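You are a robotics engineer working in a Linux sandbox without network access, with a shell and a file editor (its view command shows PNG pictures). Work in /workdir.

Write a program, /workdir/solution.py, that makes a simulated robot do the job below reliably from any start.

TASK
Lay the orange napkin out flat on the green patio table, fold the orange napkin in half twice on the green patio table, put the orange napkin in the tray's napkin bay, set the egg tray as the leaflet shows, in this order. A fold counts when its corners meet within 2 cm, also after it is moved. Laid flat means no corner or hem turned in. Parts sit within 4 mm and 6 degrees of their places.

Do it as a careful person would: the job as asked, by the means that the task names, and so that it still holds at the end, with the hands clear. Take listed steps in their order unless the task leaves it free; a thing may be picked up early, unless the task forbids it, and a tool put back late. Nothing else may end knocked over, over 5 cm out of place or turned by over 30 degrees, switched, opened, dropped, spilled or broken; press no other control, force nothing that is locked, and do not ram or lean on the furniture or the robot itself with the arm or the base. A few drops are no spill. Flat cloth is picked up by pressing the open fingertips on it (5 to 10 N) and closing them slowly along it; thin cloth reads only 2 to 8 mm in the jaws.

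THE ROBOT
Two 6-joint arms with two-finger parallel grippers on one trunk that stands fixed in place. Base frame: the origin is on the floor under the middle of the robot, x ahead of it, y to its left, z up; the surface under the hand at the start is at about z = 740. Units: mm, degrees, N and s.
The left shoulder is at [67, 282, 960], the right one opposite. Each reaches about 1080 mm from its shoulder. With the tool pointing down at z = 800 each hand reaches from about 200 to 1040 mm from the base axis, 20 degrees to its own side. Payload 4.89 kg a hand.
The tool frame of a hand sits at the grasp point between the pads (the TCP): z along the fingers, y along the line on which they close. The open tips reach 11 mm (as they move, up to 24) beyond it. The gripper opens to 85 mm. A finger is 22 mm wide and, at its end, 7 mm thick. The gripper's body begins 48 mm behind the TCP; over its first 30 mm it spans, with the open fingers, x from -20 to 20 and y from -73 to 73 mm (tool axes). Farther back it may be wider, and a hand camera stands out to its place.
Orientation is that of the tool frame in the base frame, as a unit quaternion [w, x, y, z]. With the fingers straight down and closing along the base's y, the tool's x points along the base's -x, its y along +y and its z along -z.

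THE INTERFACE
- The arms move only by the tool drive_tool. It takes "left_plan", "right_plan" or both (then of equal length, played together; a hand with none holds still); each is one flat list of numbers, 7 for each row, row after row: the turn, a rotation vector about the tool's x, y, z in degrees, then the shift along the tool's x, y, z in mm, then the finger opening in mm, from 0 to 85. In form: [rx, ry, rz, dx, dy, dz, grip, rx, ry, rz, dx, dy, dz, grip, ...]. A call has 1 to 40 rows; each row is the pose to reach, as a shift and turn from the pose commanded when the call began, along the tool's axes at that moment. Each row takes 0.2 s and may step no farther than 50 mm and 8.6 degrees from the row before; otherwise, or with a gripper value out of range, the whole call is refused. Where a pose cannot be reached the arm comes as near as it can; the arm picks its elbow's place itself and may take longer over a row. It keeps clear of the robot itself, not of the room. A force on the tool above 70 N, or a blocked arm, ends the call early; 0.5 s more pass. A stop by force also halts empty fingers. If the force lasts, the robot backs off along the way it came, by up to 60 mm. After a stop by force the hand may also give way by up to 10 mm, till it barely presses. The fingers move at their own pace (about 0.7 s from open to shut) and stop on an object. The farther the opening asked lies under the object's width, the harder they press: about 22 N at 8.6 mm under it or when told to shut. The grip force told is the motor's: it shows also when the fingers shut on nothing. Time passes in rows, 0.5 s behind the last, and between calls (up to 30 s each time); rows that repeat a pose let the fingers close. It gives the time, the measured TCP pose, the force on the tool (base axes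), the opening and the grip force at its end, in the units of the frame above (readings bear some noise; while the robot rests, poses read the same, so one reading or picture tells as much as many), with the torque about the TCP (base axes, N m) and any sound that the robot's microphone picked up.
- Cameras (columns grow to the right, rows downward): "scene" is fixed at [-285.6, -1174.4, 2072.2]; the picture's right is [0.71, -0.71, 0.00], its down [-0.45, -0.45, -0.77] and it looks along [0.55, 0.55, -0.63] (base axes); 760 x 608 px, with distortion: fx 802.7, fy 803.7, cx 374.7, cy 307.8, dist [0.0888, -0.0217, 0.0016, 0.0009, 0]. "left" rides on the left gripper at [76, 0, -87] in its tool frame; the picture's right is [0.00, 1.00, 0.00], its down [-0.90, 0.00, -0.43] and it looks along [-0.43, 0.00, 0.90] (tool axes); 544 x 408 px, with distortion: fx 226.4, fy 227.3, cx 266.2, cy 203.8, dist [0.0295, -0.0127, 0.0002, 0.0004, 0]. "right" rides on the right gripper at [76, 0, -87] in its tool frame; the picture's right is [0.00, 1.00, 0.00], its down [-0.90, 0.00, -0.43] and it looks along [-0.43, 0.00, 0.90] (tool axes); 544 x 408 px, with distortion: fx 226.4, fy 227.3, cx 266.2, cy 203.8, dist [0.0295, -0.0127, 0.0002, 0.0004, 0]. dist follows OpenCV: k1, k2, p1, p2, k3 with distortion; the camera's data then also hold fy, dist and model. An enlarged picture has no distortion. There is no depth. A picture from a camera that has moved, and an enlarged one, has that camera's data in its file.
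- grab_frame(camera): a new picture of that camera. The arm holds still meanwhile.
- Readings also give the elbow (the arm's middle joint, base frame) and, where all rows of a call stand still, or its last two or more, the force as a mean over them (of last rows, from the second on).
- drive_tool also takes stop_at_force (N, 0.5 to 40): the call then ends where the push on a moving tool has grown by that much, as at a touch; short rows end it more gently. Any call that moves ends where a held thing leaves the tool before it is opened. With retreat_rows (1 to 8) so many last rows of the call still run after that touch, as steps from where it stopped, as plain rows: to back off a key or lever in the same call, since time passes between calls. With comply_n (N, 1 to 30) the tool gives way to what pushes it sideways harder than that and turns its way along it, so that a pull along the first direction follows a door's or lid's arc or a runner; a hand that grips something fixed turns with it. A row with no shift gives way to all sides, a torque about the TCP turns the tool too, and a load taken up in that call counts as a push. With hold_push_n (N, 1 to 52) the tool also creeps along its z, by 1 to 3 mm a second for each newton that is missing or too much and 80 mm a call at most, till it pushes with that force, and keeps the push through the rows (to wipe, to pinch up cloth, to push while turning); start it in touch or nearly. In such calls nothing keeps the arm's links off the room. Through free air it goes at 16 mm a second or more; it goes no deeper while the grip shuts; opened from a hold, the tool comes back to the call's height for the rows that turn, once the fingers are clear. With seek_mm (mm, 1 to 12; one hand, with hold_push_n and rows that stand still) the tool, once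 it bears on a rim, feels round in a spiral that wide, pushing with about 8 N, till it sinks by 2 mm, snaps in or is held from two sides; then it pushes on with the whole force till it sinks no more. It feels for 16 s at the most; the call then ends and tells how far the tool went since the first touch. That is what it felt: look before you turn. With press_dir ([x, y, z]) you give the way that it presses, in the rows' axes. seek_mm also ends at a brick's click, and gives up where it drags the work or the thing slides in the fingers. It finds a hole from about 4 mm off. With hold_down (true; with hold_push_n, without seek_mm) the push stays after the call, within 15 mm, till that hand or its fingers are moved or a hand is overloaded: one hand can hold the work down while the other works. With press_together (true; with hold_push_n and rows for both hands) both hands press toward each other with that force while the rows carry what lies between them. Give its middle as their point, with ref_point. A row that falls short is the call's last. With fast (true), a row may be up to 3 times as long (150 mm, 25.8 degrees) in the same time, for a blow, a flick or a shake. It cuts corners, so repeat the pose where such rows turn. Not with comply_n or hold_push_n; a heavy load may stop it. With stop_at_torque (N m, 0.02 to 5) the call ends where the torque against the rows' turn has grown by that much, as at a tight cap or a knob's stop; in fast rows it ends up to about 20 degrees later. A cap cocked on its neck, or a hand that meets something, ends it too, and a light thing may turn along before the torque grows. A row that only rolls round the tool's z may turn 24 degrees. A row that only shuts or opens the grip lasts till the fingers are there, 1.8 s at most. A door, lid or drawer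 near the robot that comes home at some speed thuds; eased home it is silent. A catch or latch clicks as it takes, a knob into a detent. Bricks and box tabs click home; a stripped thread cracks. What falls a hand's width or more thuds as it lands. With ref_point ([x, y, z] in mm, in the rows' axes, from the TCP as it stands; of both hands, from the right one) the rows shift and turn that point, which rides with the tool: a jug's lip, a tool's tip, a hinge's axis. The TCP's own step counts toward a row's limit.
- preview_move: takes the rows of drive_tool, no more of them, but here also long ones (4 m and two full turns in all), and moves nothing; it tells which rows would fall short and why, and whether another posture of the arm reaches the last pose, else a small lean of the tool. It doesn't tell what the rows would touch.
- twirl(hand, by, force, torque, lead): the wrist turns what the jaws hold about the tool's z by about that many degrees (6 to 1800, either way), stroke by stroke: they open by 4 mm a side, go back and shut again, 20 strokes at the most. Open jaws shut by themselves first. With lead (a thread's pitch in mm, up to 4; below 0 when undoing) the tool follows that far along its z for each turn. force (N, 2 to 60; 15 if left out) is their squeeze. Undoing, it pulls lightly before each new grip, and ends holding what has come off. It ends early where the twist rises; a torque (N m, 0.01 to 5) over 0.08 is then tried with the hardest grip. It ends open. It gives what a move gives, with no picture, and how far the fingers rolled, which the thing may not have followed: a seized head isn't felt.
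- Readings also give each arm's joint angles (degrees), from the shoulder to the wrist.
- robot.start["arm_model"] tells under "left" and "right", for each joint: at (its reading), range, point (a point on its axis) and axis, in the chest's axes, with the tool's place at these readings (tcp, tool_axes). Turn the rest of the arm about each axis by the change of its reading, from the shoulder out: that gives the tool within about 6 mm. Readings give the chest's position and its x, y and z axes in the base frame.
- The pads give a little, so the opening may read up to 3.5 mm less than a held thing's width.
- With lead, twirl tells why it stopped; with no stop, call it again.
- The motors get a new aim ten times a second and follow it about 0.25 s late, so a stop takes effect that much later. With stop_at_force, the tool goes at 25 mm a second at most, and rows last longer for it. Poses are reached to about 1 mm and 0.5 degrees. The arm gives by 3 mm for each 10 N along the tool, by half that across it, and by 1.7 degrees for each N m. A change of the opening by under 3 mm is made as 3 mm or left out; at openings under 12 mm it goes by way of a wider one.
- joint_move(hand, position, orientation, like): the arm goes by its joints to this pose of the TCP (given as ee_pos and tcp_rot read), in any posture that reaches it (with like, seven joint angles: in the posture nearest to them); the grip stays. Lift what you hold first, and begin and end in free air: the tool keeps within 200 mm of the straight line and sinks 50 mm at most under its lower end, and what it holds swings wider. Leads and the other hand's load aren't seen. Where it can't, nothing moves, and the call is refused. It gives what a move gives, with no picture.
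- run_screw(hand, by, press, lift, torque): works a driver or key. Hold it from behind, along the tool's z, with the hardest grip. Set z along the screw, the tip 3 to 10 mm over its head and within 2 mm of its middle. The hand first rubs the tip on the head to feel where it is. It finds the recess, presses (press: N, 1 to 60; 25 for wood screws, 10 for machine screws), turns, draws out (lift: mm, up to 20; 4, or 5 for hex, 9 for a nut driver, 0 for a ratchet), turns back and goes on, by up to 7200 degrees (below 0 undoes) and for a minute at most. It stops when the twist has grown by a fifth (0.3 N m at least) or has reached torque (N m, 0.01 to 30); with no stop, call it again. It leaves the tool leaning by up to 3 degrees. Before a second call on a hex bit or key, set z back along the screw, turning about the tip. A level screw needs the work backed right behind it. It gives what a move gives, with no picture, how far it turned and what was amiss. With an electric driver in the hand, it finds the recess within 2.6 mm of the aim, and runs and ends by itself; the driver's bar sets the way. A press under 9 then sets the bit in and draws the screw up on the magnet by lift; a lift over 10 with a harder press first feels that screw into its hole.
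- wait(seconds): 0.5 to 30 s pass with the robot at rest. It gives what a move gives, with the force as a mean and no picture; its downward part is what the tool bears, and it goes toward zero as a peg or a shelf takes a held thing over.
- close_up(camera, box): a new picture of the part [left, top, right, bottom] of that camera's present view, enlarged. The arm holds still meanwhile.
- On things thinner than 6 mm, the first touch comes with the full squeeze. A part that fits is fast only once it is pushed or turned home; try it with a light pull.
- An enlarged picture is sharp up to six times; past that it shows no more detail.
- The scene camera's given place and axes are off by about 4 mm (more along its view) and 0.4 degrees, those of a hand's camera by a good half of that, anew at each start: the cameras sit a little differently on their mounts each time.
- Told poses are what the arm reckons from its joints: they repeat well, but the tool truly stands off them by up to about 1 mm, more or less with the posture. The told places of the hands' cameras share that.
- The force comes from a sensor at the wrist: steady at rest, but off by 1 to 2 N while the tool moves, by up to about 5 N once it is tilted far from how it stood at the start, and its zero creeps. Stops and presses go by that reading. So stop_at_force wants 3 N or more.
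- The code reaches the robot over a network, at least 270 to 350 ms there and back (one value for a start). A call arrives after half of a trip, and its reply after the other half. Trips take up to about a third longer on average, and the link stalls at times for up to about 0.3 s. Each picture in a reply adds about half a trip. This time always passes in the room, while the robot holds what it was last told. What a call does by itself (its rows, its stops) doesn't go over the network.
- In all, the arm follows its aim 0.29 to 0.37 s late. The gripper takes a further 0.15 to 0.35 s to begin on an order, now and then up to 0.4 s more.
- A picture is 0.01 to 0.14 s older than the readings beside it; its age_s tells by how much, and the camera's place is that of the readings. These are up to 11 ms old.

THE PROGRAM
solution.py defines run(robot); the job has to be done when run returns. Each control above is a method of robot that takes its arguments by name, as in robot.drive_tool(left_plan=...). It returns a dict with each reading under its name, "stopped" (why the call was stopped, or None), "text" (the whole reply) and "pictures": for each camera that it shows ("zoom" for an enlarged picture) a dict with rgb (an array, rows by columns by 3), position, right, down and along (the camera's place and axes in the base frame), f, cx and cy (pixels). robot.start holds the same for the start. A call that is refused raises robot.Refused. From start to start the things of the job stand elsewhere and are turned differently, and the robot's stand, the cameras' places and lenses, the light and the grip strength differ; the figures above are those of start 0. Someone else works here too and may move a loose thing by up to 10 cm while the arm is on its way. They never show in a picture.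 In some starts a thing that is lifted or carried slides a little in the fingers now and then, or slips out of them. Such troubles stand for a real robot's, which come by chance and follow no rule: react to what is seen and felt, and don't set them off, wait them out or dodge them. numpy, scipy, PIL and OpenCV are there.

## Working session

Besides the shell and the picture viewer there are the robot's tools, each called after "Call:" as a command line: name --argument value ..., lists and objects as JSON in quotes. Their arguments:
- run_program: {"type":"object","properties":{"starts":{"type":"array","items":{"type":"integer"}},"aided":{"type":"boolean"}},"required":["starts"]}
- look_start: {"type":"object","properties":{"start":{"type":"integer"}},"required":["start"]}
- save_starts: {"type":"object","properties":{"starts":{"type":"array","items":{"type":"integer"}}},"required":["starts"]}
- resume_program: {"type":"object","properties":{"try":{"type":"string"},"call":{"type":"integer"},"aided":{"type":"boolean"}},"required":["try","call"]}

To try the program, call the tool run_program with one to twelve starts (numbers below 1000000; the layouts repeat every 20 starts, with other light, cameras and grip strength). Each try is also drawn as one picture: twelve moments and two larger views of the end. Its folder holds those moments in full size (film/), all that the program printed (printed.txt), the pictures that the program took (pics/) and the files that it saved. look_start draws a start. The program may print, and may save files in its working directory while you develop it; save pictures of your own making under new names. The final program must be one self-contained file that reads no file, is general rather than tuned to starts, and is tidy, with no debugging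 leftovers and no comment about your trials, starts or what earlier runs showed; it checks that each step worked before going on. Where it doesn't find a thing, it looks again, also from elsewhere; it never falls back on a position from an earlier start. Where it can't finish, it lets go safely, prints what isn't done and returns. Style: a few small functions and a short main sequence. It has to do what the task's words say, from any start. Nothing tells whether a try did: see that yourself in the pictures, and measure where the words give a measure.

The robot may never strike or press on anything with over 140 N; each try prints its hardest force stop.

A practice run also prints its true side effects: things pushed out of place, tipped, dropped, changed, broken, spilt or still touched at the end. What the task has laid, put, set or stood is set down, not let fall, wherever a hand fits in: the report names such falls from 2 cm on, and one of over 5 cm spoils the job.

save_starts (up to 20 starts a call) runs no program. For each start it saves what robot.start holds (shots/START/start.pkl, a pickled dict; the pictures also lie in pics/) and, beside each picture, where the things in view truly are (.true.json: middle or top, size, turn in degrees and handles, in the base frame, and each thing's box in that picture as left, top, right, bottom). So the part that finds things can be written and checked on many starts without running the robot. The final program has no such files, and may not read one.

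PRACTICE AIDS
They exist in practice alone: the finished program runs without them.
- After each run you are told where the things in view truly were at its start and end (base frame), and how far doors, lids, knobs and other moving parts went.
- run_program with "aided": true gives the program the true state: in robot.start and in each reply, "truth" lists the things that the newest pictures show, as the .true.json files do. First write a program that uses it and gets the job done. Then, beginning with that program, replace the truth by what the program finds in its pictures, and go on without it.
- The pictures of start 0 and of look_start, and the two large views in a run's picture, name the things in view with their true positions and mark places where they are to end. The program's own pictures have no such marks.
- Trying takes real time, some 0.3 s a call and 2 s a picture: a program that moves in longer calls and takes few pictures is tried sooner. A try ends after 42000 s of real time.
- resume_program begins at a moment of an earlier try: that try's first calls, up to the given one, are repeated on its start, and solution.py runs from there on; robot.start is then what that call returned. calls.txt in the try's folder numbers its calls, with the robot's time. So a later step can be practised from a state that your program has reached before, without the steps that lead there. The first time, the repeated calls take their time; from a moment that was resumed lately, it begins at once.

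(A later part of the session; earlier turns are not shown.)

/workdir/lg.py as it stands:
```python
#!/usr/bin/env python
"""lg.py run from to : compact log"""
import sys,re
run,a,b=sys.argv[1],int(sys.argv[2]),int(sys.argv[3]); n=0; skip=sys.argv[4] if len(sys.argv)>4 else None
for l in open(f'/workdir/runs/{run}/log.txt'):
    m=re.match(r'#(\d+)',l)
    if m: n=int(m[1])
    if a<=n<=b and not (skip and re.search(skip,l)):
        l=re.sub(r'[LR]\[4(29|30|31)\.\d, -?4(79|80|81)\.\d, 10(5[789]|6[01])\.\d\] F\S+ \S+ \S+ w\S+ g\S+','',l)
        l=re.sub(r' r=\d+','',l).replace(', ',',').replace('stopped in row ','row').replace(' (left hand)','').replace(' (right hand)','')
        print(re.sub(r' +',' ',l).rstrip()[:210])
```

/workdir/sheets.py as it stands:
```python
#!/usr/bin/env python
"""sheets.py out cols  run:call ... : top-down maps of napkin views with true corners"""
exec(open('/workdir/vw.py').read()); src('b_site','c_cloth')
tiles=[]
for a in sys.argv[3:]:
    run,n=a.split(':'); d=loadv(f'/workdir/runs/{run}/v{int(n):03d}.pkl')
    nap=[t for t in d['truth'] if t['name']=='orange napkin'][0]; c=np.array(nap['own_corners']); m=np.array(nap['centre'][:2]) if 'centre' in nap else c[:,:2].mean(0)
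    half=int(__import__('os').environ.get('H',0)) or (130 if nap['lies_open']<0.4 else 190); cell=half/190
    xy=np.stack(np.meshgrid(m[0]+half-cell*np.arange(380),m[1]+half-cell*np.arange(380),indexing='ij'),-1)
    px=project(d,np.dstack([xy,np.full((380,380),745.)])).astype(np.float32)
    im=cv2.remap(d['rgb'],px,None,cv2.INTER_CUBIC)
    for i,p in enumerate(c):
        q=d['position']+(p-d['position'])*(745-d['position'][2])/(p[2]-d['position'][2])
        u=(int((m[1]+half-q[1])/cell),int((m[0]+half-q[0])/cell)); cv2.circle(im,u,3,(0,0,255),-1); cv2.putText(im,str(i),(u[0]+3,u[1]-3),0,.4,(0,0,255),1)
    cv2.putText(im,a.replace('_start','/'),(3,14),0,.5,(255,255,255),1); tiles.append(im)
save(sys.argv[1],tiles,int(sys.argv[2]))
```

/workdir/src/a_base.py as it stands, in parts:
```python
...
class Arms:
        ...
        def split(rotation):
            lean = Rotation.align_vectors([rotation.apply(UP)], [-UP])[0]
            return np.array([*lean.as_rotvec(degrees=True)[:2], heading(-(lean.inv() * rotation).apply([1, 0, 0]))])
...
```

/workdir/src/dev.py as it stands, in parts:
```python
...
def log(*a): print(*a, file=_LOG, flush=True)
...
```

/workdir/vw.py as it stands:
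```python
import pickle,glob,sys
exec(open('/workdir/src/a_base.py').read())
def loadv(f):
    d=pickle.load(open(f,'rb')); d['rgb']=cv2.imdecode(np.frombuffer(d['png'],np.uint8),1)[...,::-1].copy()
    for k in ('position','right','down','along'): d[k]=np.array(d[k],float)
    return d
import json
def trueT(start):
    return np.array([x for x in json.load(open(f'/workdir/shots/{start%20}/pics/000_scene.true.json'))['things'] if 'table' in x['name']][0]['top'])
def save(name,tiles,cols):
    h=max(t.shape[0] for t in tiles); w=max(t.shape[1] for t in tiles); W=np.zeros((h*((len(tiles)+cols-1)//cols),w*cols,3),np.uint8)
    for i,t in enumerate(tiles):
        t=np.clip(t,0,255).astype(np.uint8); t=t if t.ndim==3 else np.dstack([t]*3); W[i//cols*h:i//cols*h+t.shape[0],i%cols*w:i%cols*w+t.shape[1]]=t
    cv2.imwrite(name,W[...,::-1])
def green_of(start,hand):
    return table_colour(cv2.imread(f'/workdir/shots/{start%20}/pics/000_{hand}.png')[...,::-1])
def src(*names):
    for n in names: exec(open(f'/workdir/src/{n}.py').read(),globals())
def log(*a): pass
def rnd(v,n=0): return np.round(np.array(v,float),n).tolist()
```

```bash
cd /workdir && H=120 ./sheets.py v/a.png 4 018_start0:170 018_start0:356 018_start10:170 018_start10:317 018_start12:319 018_start13:131 018_start18:155 018_start18:257 018_start19:146 018_start1:217 018_start7:184 018_start6:145; python - <<'EOF'
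import pickle
d=pickle.load(open('/workdir/runs/018_start0/v170.pkl','rb'))
print([t for t in d['truth'] if t['name']=='orange napkin'])
EOF
```

```text
[{'name': 'orange napkin', 'centre': [581.0, -52.0, 745.0], 'corners': [[656.0, -128.0, 741.0], [652.0, 20.0, 755.0], [509.0, 30.0, 741.0], [505.0, -127.0, 741.0]], 'top_z': 770.0, 'own_corners': [[505.0, -127.0, 741.0], [514.0, -124.0, 748.0], [519.0, -114.0, 754.0], [516.0, -130.0, 759.0]], 'lies_open': 0.26}]
```

View /workdir/v/a.png

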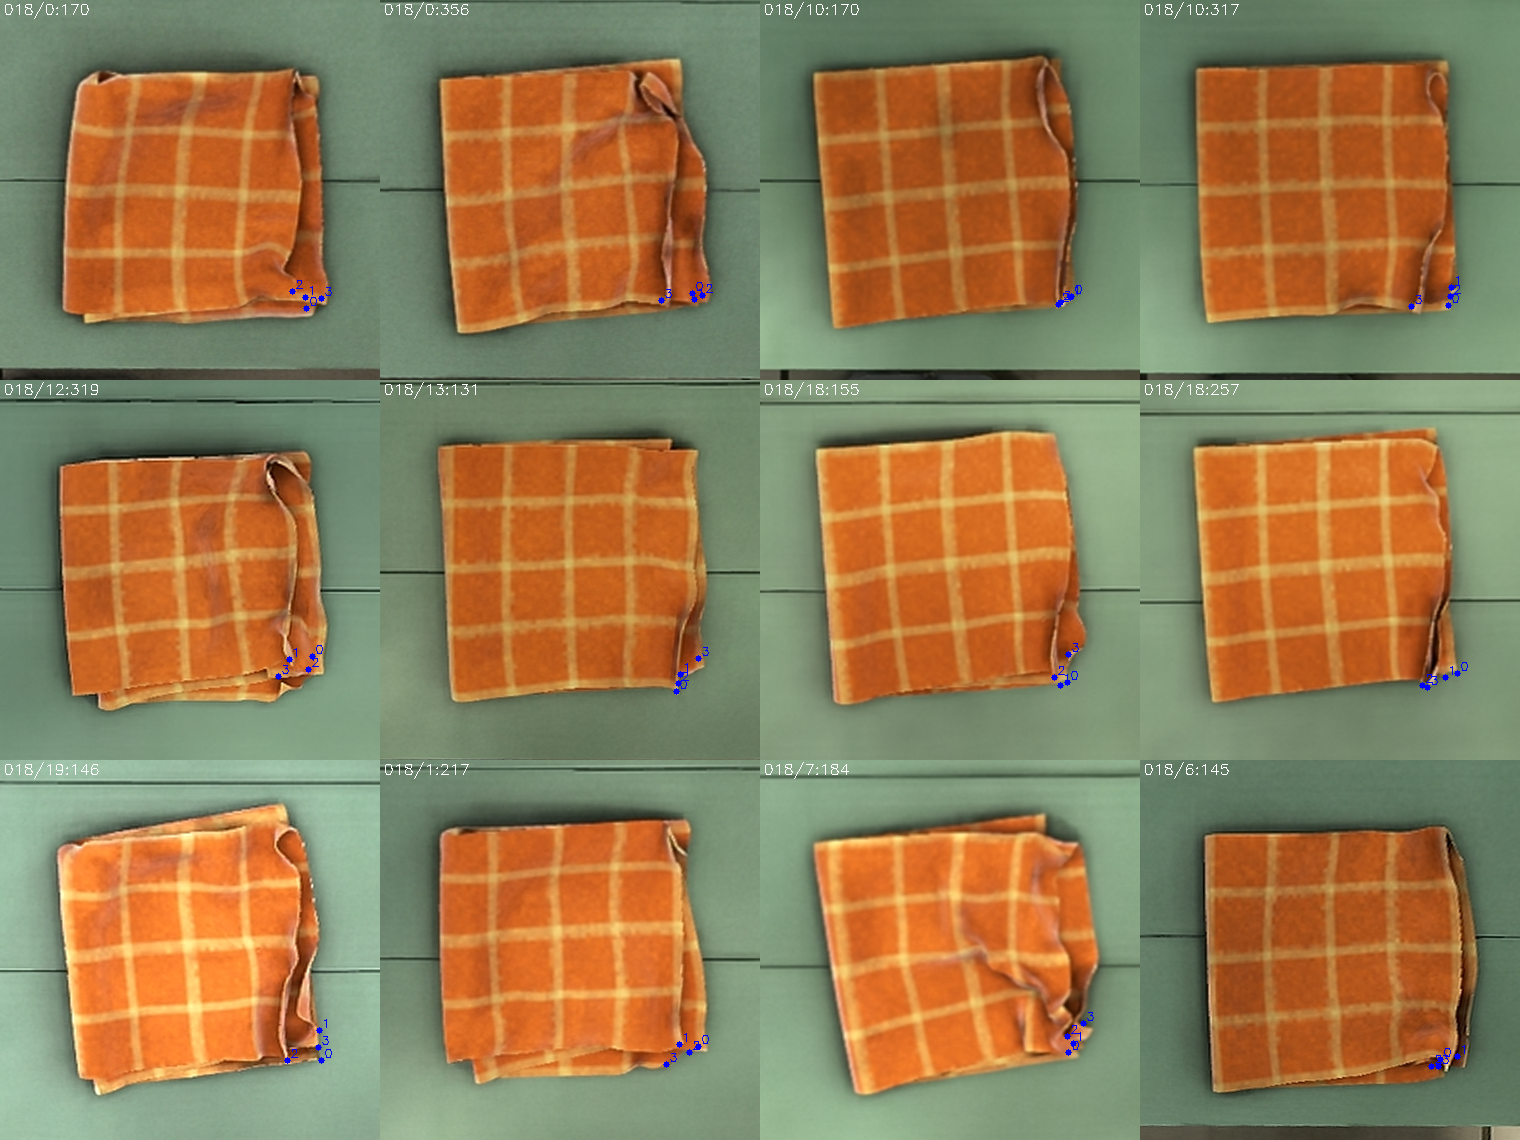

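```bash
cd /workdir && sed -i 's/\[:210\]/[:260]/' lg.py && ./lg.py 018_start10 120 190; grep -n "^#1[0-9]0 " runs/018_start10/log.txt | cut -c1-60
```

```text
#120 smooth_corners t=311.5 L[760.0,272.0,776.4] F[0.8,0.1,0.4] w0.0 g32.4 R[760.3,-20.5,776.7] F[-0.1,0.0,0.0] w0.0 g34.6
#121 smooth_corners t=315.2 L[801.3,271.6,765.4] F[0.1,-0.2,2.3] w0.0 g32.3 R[799.3,-21.6,765.3] F[-0.4,0.4,0.4] w0.0 g33.7
#122 smooth_corners t=316.8 L[800.1,272.5,893.4] F[0.6,-0.6,-0.5] w0.0 g32.2 R[798.7,-20.6,893.9] F[-0.1,0.4,0.0] w0.0 g33.2
#123 bring t=320.6 L[714.9,126.1,1166.1] F[1.1,0.2,-0.2] w85.2 g0.0
#124 see_napkin close_up [[811,-24,751],[502,-23,747],[500,291,741],[810,275,753]] 0.98 753.0
 sheet [321,319] area 0.992 gap 11 blunt 8 turn -1 [[497,-27],[499,292],[815,-25],[819,283]]
#125 pinch t=325.8 L[808.2,263.4,797.8] F[0.8,-0.3,0.1] w36.5 g0.0 R[805.0,-9.5,796.9] F[-0.2,0.4,0.5] w36.5 g0.0 [[811,-24,751],[502,-23,747],[500,291,741],[810,275,753]] M[0.03,0.11,0.03] M[-0.08,-0.06,0.01]
#126 pinch t=327.9 L[809.6,265.3,771.8] F[0.7,-0.3,0.1] w36.5 g0.1 R[805.6,-6.9,771.1] F[-0.1,0.0,0.1] w36.5 g0.1 [[811,-24,751],[502,-23,747],[500,291,741],[810,275,753]] M[0.05,0.09,0.02] M[-0.05,0.0,0.02]
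#127 pinch t=329.6 L[808.9,264.9,764.1] F[0.3,-0.3,1.1] w36.8 g0.3 STOP row4: touch [[811,-24,751],[502,-23,747],[500,292,741],[810,275,753]] M[0.06,0.09,0.02]
#128 pinch t=331.4 R[805.6,-6.8,764.1] F[0.0,0.3,1.1] w36.5 g0.8 STOP row4: touch [[810,-24,752],[502,-23,747],[500,292,741],[810,275,753]] M[-0.06,0.0,0.02]
#129 pinch t=334.3 L[792.1,265.8,765.3] F[2.5,-0.3,6.8] w2.0 g18.1 R[788.0,-7.3,765.3] F[1.7,0.3,6.2] w1.5 g24.9 [[788,-24,745],[506,-21,747],[507,293,741],[792,265,763]] M[0.1,0.1,0.0] M[-0.02,-0.02,0.01]
#130 pinch t=335.9 L[792.1,265.8,765.3] F[2.5,-0.2,6.7] w2.0 g18.0 R[788.0,-7.3,765.3] F[1.4,0.4,5.9] w1.5 g24.6 [[788,-24,745],[506,-21,747],[507,293,741],[792,265,763]] M[0.1,0.11,0.01] M[-0.04,-0.07,0.01]
#131 swing t=337.9 L[752.2,267.2,821.2] F[1.0,-0.2,-0.3] w2.0 g18.0 R[748.6,-7.6,820.9] F[-0.3,0.1,-0.4] w1.5 g24.4 [[749,-25,801],[506,-21,747],[507,293,741],[752,267,819]]
#132 see_corner close_up [[749,-25,801],[506,-21,747],[507,293,741],[753,267,819]] 0.83 819.0
 corner left (1,1) 0 None
#133 see_corner close_up [[749,-25,801],[506,-21,747],[507,293,741],[753,267,819]] 0.83 819.0
 corner right (1,-1) 0 None
#134 swing t=343.8 L[546.0,273.9,822.2] F[0.5,-1.2,0.2] w2.0 g18.7 R[543.8,-10.8,820.7] F[1.0,2.1,1.1] w1.5 g24.8 [[554,-28,804],[509,-20,747],[501,293,741],[547,274,821]]
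#135 see_corner close_up [[554,-28,804],[509,-20,747],[501,293,741],[547,274,820]] 0.5 820.0
 corner left (-1,1) 1333 ([502,291],[3,-1])
#136 see_corner close_up [[554,-28,804],[509,-20,747],[501,293,741],[547,274,821]] 0.5 821.0
 corner right (-1,-1) 753 ([508,-18],[11,9])
#137 swing t=346.9 L[506.5,275.9,769.6] F[0.4,-0.7,-0.3] w2.0 g18.0 R[512.8,-3.7,770.1] F[1.4,2.2,1.3] w1.5 g24.5 [[525,-21,754],[513,-21,744],[494,293,741],[508,276,768]]
#138 SNAP grab_frame [[524,-21,754],[513,-21,744],[494,293,741],[508,276,768]] 0.5 768.0
#139 slip_off t=349.1 L[509.3,276.1,771.8] F[0.0,-0.7,0.0] w22.0 g0.0 R[515.6,-3.3,772.3] F[0.8,1.8,1.0] w21.5 g0.0 [[521,-19,754],[513,-21,744],[494,293,741],[504,277,762]]
#140 slip_off t=351.8 L[492.4,276.4,881.0] F[-0.3,-0.7,-0.9] w22.0 g0.1 R[498.2,-3.4,881.5] F[1.1,2.1,0.9] w21.5 g0.2 [[516,-20,743],[513,-21,742],[494,293,741],[497,283,742]]
#141 release t=353.9 L[492.1,276.0,890.1] F[-0.3,-0.6,-0.5] w40.0 g0.1 R[498.5,-3.5,889.6] F[0.7,2.2,1.0] w40.5 g0.1
#142 release t=357.5 R[428.8,-478.4,1061.7] F[0.3,0.1,0.1] w85.2 g0.1
#143 bring t=360.8 L[714.4,124.5,1163.7] F[0.6,-0.1,0.2] w84.8 g0.2
#144 see_napkin close_up [[516,-20,743],[513,-21,742],[494,293,741],[497,283,742]] 0.5 757.0
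 sheet [159,325] area 0.503 gap 9 blunt 5 turn 3 [[509,-25],[493,294],[664,-21],[650,304]]
#145 second_fold t=364.6 [[516,-20,743],[513,-21,742],[494,293,741],[497,283,742]]
#146 pinch t=369.9 R[519.3,281.6,799.4] F[-0.2,0.2,0.2] w39.2 g0.0 [[516,-20,743],[513,-21,742],[494,293,741],[497,283,742]] M[-0.06,-0.05,0.01]
#147 pinch t=373.3 R[519.6,281.4,763.6] F[-0.1,-0.1,1.2] w39.2 g0.2 STOP row11: touch [[516,-20,743],[513,-21,742],[494,293,741],[497,283,742]] M[-0.04,0.0,0.0]
#148 pinch t=375.5 R[519.6,281.5,763.2] F[-2.8,-0.4,13.1] w39.5 g1.8 [[516,-20,743],[513,-21,742],[494,293,741],[497,283,742]] M[-0.19,0.03,0.0]
#149 pinch t=379.1 R[521.3,265.5,764.7] F[0.0,3.7,12.5] w3.5 g27.0 [[513,-17,743],[510,-17,742],[497,264,740],[498,265,747]] M[-0.16,-0.06,0.0]
#150 pinch t=380.7 R[521.4,265.5,764.7] F[-0.9,3.4,12.7] w3.5 g26.9 [[513,-17,743],[510,-17,742],[497,264,740],[498,265,747]] M[-0.14,-0.06,0.01]
#151 second_fold t=382.8 R[508.2,261.8,767.6] F[0.8,0.0,8.5] w3.5 g26.4 [[513,-17,743],[510,-17,742],[497,262,740],[496,263,743]]
#152 pinch t=386.0 L[636.3,289.6,799.4] F[0.8,0.0,0.5] w39.2 g0.0 [[513,-17,743],[510,-17,742],[497,262,740],[496,263,743]] M[0.0,0.12,0.01]
#153 pinch t=389.3 L[635.8,289.3,763.4] F[1.0,-0.3,1.2] w39.2 g0.2 STOP row11: touch [[513,-17,743],[510,-17,742],[497,262,740],[495,263,744]] M[0.05,0.13,0.03]
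#154 pinch t=391.5 L[636.4,289.2,763.0] F[-3.4,0.5,14.7] w40.0 g2.1 [[513,-17,743],[510,-17,742],[497,262,740],[495,263,744]] M[0.13,0.22,0.12]
#155 pinch t=395.3 L[638.3,271.6,764.8] F[0.1,3.5,13.4] w2.8 g20.0 [[516,-16,743],[513,-17,742],[497,262,740],[495,263,744]] M[-0.05,0.26,-0.01]
#156 pinch t=396.9 L[638.4,271.6,764.8] F[-0.9,2.6,11.6] w2.8 g19.3 [[516,-16,743],[513,-17,742],[497,262,740],[495,263,744]] M[-0.05,0.21,0.01]
#157 swing t=399.1 L[638.0,231.8,821.0] F[0.7,0.0,-0.2] w2.8 g18.9 R[512.3,224.9,821.3] F[0.8,1.6,0.7] w3.5 g27.0 [[516,-16,743],[513,-17,742],[501,225,790],[500,226,795]]
#158 see_corner close_up [[516,-16,743],[513,-17,742],[501,226,790],[500,227,795]] 0.4 822.0
 corner left (1,1) 0 None
#159 see_corner close_up [[516,-16,743],[513,-17,742],[501,226,790],[500,227,795]] 0.4 822.0
 corner right (-1,1) 0 None
#160 swing t=404.7 L[653.2,30.3,822.7] F[1.5,0.2,0.1] w2.8 g20.0 R[526.3,28.0,819.8] F[2.3,2.0,0.6] w3.2 g26.6 [[516,-16,743],[513,-17,742],[515,43,792],[513,41,797]]
#161 see_corner close_up [[516,-16,743],[513,-17,742],[515,43,792],[513,41,797]] 0.25 825.0
 corner right (-1,-1) 1022 ([511,-18],[2,7])
#162 see_corner close_up [[516,-16,743],[513,-17,742],[515,43,792],[513,41,797]] 0.25 825.0
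 corner left (1,-1) 1261 ([671,-10],[7,11])
#163 swing t=407.8 L[663.8,-0.1,773.4] F[1.2,0.3,0.4] w2.8 g19.6 R[531.4,-5.5,769.5] F[3.2,2.0,1.1] w3.2 g26.6 [[516,-17,744],[513,-17,743],[520,12,744],[518,9,748]]
#164 SNAP grab_frame [[516,-17,744],[513,-17,743],[520,12,744],[518,9,748]] 0.25 773.0
#165 slip_off t=410.3 L[663.9,3.6,775.4] F[1.6,-0.1,0.1] w21.5 g0.1 R[531.0,-2.5,772.0] F[2.7,2.1,1.9] w22.5 g0.0 [[516,-19,743],[514,-19,741],[517,17,763],[517,14,765]]
#166 slip_off t=413.1 L[664.5,-13.8,885.0] F[1.6,0.2,-0.5] w21.5 g0.0 R[517.8,-19.6,877.2] F[2.6,2.0,0.5] w22.5 g0.1 [[515,-20,741],[514,-19,741],[515,-6,761],[516,-8,760]]
#167 release t=415.1 L[664.2,-14.2,890.3] F[1.4,0.2,0.0] w39.5 g0.0 R[517.9,-19.8,890.3] F[3.1,2.3,0.6] w40.5 g0.1
#168 release t=418.9 L[428.7,479.7,1057.8] F[1.0,-0.6,0.0] w85.2 g0.1
#169 bring t=422.1 L[715.1,124.0,1164.1] F[1.0,-0.1,-0.1] w85.2 g0.0
#170 see_napkin close_up [[515,-20,741],[514,-19,741],[515,-6,761],[516,-8,760]] 0.25 761.0
 sheet [163,163] area 0.254 gap 12 blunt 7 turn 5 [[511,-24],[496,131],[671,-17],[658,145]]
#171 pinch t=425.8 L[579.1,126.0,800.0] F[0.6,-0.4,0.7] w39.5 g0.0 [[515,-20,741],[514,-19,741],[515,-6,761],[516,-8,760]] M[0.07,0.09,0.02]
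#172 pinch t=429.1 L[578.2,126.0,764.2] F[1.0,-0.2,0.9] w39.5 g0.5 STOP row11: touch [[515,-20,741],[514,-19,741],[515,-6,761],[516,-8,760]] M[0.07,0.11,0.01]
#173 pinch t=432.7 L[579.3,110.9,765.5] F[-2.1,4.1,8.5] w7.5 g36.5 [[515,-28,741],[514,-27,741],[515,-13,760],[516,-16,760]] M[0.21,0.15,0.03]
#174 pinch t=434.4 L[579.3,110.9,765.5] F[-2.4,4.0,8.5] w7.5 g36.8 [[515,-28,741],[514,-27,741],[515,-13,760],[516,-16,760]] M[0.2,0.1,0.05]
#175 carry_to_bay t=440.2 L[748.8,281.3,909.3] F[0.2,-0.6,-0.1] w7.5 g36.0 [[729,173,741],[694,325,742],[685,279,756],[732,174,757]]
#176 carry_to_bay t=445.1 L[750.4,529.9,783.6] F[0.5,-0.8,-0.8] w7.5 g36.3 [[774,288,741],[666,383,747],[672,396,757],[763,296,761]]
#177 SNAP grab_frame [[774,288,741],[666,383,747],[672,395,757],[763,296,761]] 0.32 786.0
#178 slip_off t=447.2 L[749.7,523.8,786.7] F[1.0,-0.2,-0.9] w27.5 g0.2 [[774,288,741],[666,383,747],[672,395,757],[763,296,761]]
#179 slip_off t=449.8 L[750.5,535.4,898.6] F[0.5,-0.6,-0.9] w27.5 g0.1 [[774,288,741],[666,383,747],[672,396,757],[763,297,761]]
#180 release t=451.9 L[750.6,535.4,898.6] F[0.6,-0.7,-0.9] w40.8 g0.0
#181 release t=454.6
#182 bring t=457.5 L[810.7,457.2,1027.6] F[1.2,-0.3,-0.2] w85.2 g0.1
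#183 see_bay close_up [[774,288,741],[666,383,747],[672,396,757],[763,297,761]] 0.32 785.0
 sheet [189,224] area 0.306 gap 69 blunt 45 turn -4 [[662,323],[676,539],[850,305],[832,524]]
#184 pat_corners t=461.2 L[707.2,363.2,791.1] F[-0.5,0.0,5.1] w0.0 g31.3
#185 pat_corners t=465.0 L[681.3,337.3,789.6] F[8.8,7.8,37.8] w0.0 g32.0
#186 pat_corners t=466.6 L[670.2,333.2,882.3] F[0.8,-0.5,-0.5] w0.0 g30.8
#187 bring t=469.0 L[812.3,458.5,1027.0] F[1.1,-0.5,0.1] w85.2 g0.1
#188 see_bay close_up [[751,270,741],[650,370,747],[647,379,758],[738,273,752]] 0.31 787.0
 sheet [205,207] area 0.288 gap 93 blunt 62 turn -10 [[638,327],[671,525],[841,298],[840,490]]
CYCLE 1 1 (0.22,0.22) (39,1.4,14)
#189 bring t=472.5 L[715.0,125.5,1165.9] F[0.8,-0.2,-0.3] w85.2 g0.0
#190 see_napkin close_up [[751,270,741],[650,370,747],[647,379,758],[738,273,752]] 0.31 787.0
 sheet [167,184] area 0.223 gap 47 blunt 31 turn 21 [[717,259],[634,424],[850,328],[794,471]]
145:#100 pinch t=247.7 r=799 R[591.6, 123.0, 765.3] F[0.3, -
156:#110 pinch t=277.9 r=1093 R[540.8, 82.2, 764.9] F[-1.4, 
167:#120 smooth_corners t=311.5 r=1290 L[760.0, 272.0, 776.4
178:#130 pinch t=335.9 r=1397 L[792.1, 265.8, 765.3] F[2.5, 
192:#140 slip_off t=351.8 r=1534 L[492.4, 276.4, 881.0] F[-0
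203:#150 pinch t=380.7 r=1654 R[521.4, 265.5, 764.7] F[-0.9,
215:#160 swing t=404.7 r=1910 L[653.2, 30.3, 822.7] F[1.5, 0
227:#170 see_napkin close_up [[515, -20, 741], [514, -19, 74
238:#180 release t=451.9 r=2179 L[750.6, 535.4, 898.6] F[0.6
251:#190 see_napkin close_up [[751, 270, 741], [650, 370, 74
```

```bash
cd /workdir && H=150 ./sheets.py v/a.png 4 018_start0:183 018_start10:183 018_start13:144 018_start18:168 018_start1:230 018_start6:158 018_start0:369 018_start10:330 018_start12:332 018_start18:270 018_start19:159 018_start7:197; for r in 0:170:183 13:131:144 18:155:168 6:145:158 1:217:230; do IFS=: read s a b <<< $r; ./lg.py 018_start$s $a $b 'release|bring|sheet|SNAP|slip_off' | cut -c1-170 | sed -n '1p;5,7p'; done
```

```text
#170 see_napkin close_up [[505,-127,741],[514,-124,748],[519,-114,754],[516,-130,759]] 0.26 770.0
#174 pinch t=433.3 L[578.8,1.7,764.9] F[-0.3,2.8,7.9] w2.2 g21.9 [[509,-134,741],[518,-130,748],[522,-116,753],[521,-133,760]] M[-0.1,0.0,0.01]
#175 carry_to_bay t=439.0 L[745.9,181.9,909.3] F[0.3,0.6,0.0] w2.2 g21.8 [[668,199,747],[680,200,749],[691,166,770],[698,157,750]]
#176 carry_to_bay t=443.8 L[746.7,430.1,783.5] F[1.1,0.4,0.5] w2.2 g21.3 [[659,288,748],[671,289,754],[687,304,758],[693,287,763]]
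#131 see_napkin close_up [[419,-217,762],[424,-226,741],[418,-225,741],[436,-235,748]] 0.26 764.0
#135 pinch t=353.4 L[491.3,-106.5,765.8] F[0.1,2.6,7.4] w3.1 g34.8 [[413,-217,764],[418,-232,741],[413,-230,741],[429,-242,748]] M[-0.24,0.0,0.0]
#136 carry_to_bay t=359.2 L[649.4,79.1,909.6] F[0.3,0.4,0.0] w2.4 g34.7 [[570,43,781],[608,97,740],[586,82,743],[589,78,749]]
#137 carry_to_bay t=364.1 L[651.0,327.9,783.5] F[-0.6,1.0,-0.5] w2.4 g34.9 [[558,222,764],[595,182,748],[568,189,750],[580,190,753]]
#155 see_napkin close_up [[383,-74,741],[381,-70,741],[393,-60,766],[404,-72,753]] 0.26 766.0
#159 pinch t=386.3 L[451.1,53.0,765.5] F[-2.4,4.6,7.9] w8.4 g23.2 [[384,-84,741],[382,-79,741],[392,-63,764],[405,-81,754]] M[0.09,-0.03,0.04] stops so far: 1,the hardest
#160 carry_to_bay t=392.1 L[597.6,226.7,910.6] F[-0.7,-0.5,0.3] w8.4 g23.4 [[578,112,741],[546,242,741],[534,220,759],[592,114,751]] stops so far: 1,the hardest at 79 N
#161 carry_to_bay t=396.9 L[599.1,475.4,781.9] F[-1.5,0.1,0.8] w2.0 g7.2 [[607,241,741],[532,327,749],[517,360,768],[625,255,761]] stops so far: 1,the hardest at 79 N
#145 see_napkin close_up [[558,-208,764],[560,-219,762],[551,-211,742],[551,-216,741]] 0.26 764.0
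#149 pinch t=364.9 L[623.2,-95.1,765.1] F[-0.7,4.3,7.2] w9.2 g22.1 [[556,-219,763],[558,-230,762],[549,-221,742],[549,-227,741]] M[0.06,-0.09,0.02]
#150 carry_to_bay t=371.5 L[795.5,83.2,908.1] F[-0.4,0.2,-0.2] w8.9 g22.8 [[735,60,759],[753,-32,751],[768,-25,741],[742,90,741]]
#151 carry_to_bay t=376.2 L[796.4,333.7,785.1] F[-0.9,0.4,0.2] w8.9 g22.7 [[724,198,761],[824,102,747],[808,100,741],[736,175,747]]
#217 see_napkin close_up [[438,-250,748],[441,-235,757],[432,-247,741],[427,-229,751]] 0.25 765.0
#221 pinch t=581.4 L[494.5,-117.3,767.2] F[1.0,-0.4,10.1] w3.2 g24.7 [[440,-256,745],[443,-238,758],[434,-252,741],[428,-235,751]] M[-0.1,0.2,-0.01]
#222 carry_to_bay t=587.2 L[649.0,81.1,909.3] F[0.5,-0.5,0.2] w2.9 g24.5 [[585,79,749],[587,58,777],[589,96,741],[586,81,761]]
#223 carry_to_bay t=592.0 L[649.5,327.1,783.6] F[0.9,-1.0,-0.2] w2.9 g24.5 [[577,186,757],[589,210,768],[582,173,749],[573,201,754]]
```

View /workdir/v/a.png

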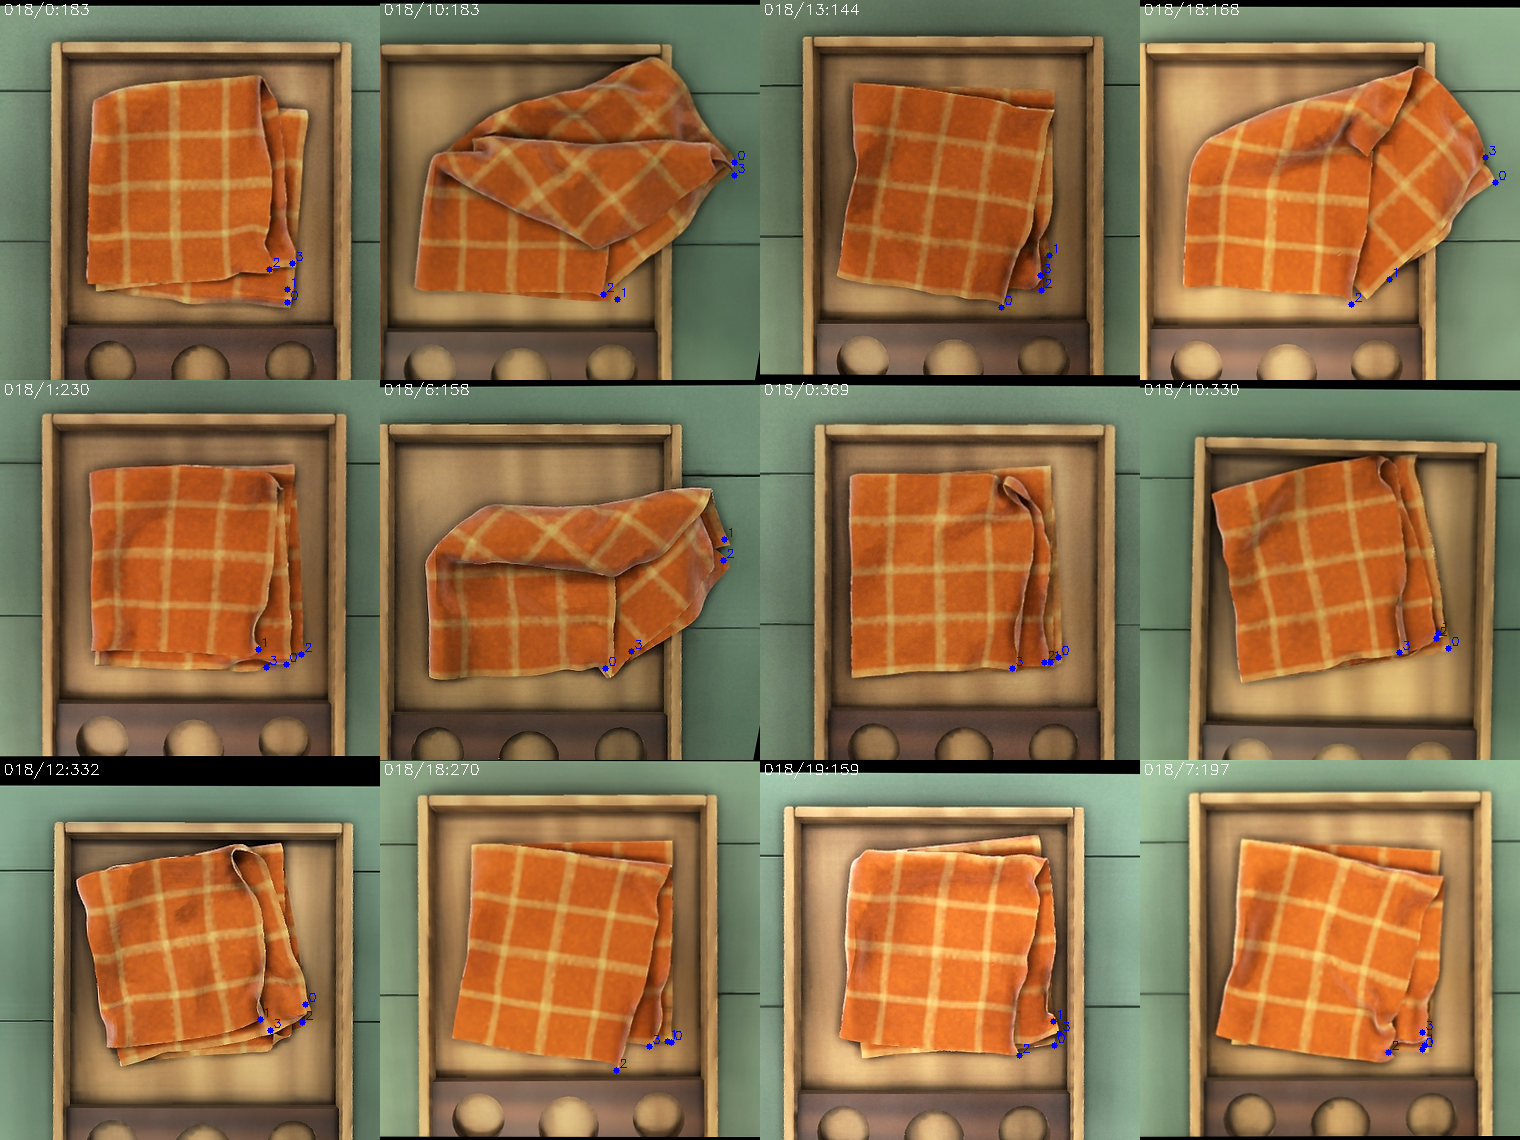

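```bash
cd /workdir
python - <<'EOF'
import re,ast,numpy as np
for s in (0,2,10,12,13,16,18,19,1,7,6):
    L=open(f'/workdir/runs/018_start{s}/log.txt').read().split('\n')
    for i,l in enumerate(L):
        if ' second_fold ' in l and ' pinch ' in L[i+1] and ' pinch ' not in L[i-1]:
            g=lambda l,k:np.array(ast.literal_eval(re.search(r' '+k+r'(\[.*?\])',l)[1]))
            try:
                a,b,c=L[i+2],L[i+3],L[i+4]
                F=g(b,'F')-g(L[i+1],'F'); M=g(b,'M')-g(L[i+1],'M'); F2=g(c,'F')-g(L[i+1],'F'); M2=g(c,'M')-g(L[i+1],'M')
                C=lambda l:np.array(ast.literal_eval(re.search(r'(\[\[.*\]\])',l)[1]))
                p=np.array(ast.literal_eval(re.search(r'[LR](\[.*?\])',c)[1])); k=np.argsort(-C(a)[:,1])[:2]
                sw=[x for x in L[i:i+25] if ' swing ' in x][:2]
                print(s,l.split()[0],re.search(r'([LR])\[',c)[1],'F',F.round(1),'off',round((M[0]-0.022*F[1])/F[2]*1000),'w',re.search(r' w(\S+)',c)[1],'before',(C(a)[k]-[*p[:2],740]).round().astype(int).tolist(),'after',(C(c)[k]-[*p[:2],740]).round().astype(int).tolist(),'135:',(C(sw[1])[k]-[*p[:2],740])[:,2] if len(sw)>1 else '')
            except Exception as e: print(s,l.split()[0],e)
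EOF
grep -n "hole\|guess" runs/018_start10/log.txt | head -8
```

```text
0 #145 L F [-0.2  0.1 12.6] off -6 w 8.5 before [[-21, 30, 5], [-21, 29, 1]] after [[-20, 6, 14], [-17, -1, 10]] 135: [75. 73.]
0 #331 L F [-1.1 -0.7 12.7] off -7 w 6.7 before [[-27, 28, 1], [-23, 28, 11]] after [[-23, 0, 2], [-18, 0, 17]] 135: [50. 63.]
2 #124 R F [ 0.3 -0.9 14.1] off -24 w 2.4 before [[-21, 24, 1], [9, 22, 7]] after [[-20, 4, 1], [4, -1, 25]] 135: [19. 91.]
2 #273 L F [-1.3 -1.2 14.1] off -16 w 2.4 before [[-24, 27, 1], [10, 26, 9]] after [[-25, 17, 1], [14, -1, 25]] 135: [10. 84.]
10 #145 R F [-2.6 -0.6 12.9] off -9 w 3.5 before [[-27, 28, 1], [-24, 18, 2]] after [[-24, -2, 0], [-23, 0, 7]] 135: [52. 57.]
10 #292 R F [-0.6 -0.3 12.7] off -16 w 2.5 before [[-24, 30, 1], [-18, 27, 11]] after [[-23, 1, 1], [-17, 2, 26]] 135: [60. 81.]
12 #294 L F [-3.1  1.1 13.4] off -1 w 3.6 before [[-10, 29, 15], [-16, 29, 2]] after [[2, -1, 20], [-10, -1, 3]] 135: [75. 59.]
13 #106 L F [-3.7  0.8 13.7] off 6 w 3.7 before [[-28, 32, 1], [-4, 32, 11]] after [[-27, 1, 3], [-4, 0, 17]] 135: [58. 78.]
16 #162 L F [-1.7 -1.6 14.2] off -21 w 9.9 before [[-23, 32, 9], [-10, 26, 18]] after [[-18, 10, 8], [-15, 2, 25]] 135: [11. 82.]
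18 #111 L F [-0.3  0.1 14.6] off 0 w 10.7 before [[-25, 27, 1], [-22, 15, 2]] after [[-23, 8, 2], [-24, 3, 13]] 135: [1. 4.]
18 #130 L F [-2.3 -1.1 12.3] off -14 w 2.9 before [[-23, 34, 1], [-15, 8, 1]] after [[-21, -2, 2], [-8, -2, 11]] 135: [53. 63.]
18 #232 L F [-0.9  2.4  8.8] off 1 w 5.2 before [[-23, 30, 1], [-24, 19, 3]] after [[-24, -1, 1], [-25, -1, 9]] 135: [60. 65.]
19 #121 L F [-2.4 -0.2 13.2] off -12 w 7.2 before [[-30, 28, 4], [-29, 25, 6]] after [[-23, 4, 1], [-20, 7, 22]] 135: [52. 68.]
19 #345 L F [-0.5  0.3  5.6] off 1 w 2.9 before [[-24, 27, 12], [-23, 24, 1]] after [[-23, -1, 6], [-19, 0, 0]] 135: [62. 74.]
1 #192 L F [-0.9  0.8  7. ] off -8 w 7.5 before [[-19, 25, 9], [-18, 21, 20]] after [[-15, 3, 9], [-17, -16, 25]] 135: [72. 75.]
1 #409 L F [ 0.7  1.5 14.1] off 3 w 6.4 before [[-27, 26, 1], [-18, 17, 8]] after [[-21, 9, 7], [-13, -4, 14]] 135: 
7 #159 R F [-0.8 -1.7  8.3] off -12 w 2.9 before [[-23, 27, 1], [-12, 25, 16]] after [[-13, -2, 12], [-4, 0, 15]] 135: [73. 80.]
7 #413 L F [ 1.4  1.1 10.1] off -28 w 8.0 before [[-17, 29, 1], [-21, 28, 1]] after [[-18, 1, 0], [-23, -1, 8]] 135: [11. 54.]
6 #120 L F [-1.2  0.6  7.4] off -17 w 2.2 before [[-25, 28, 1], [-20, 21, 2]] after [[-20, 0, 0], [-18, -1, 8]] 135: [46. 59.]
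7:   hole middle [609.2, 458.1] [-78.6, -1.6] 3.9
10:   hole middle [610.8, 459.5] [-76.4, 1.4] 4.2
16:   guess cup 0 [664.8, -272.7, 739.3, 0.0] 1.03 1.0 2.02
17:   guess cup 84 [646.2, -272.7, 750.9, 180.1] 0.83 0.31 1.03
18:   guess cup 84 [683.4, -272.3, 749.0, 362.4] 0.82 0.3 1.03
22:   guess cup 0 [662.2, -271.6, 739.2, 0.0] 1.03 1.0 2.02
23:   guess cup 84 [643.8, -271.5, 749.9, 179.9] 0.83 0.24 0.98
24:   guess cup 84 [661.1, -290.2, 750.3, 267.2] 0.82 0.3 1.02
```

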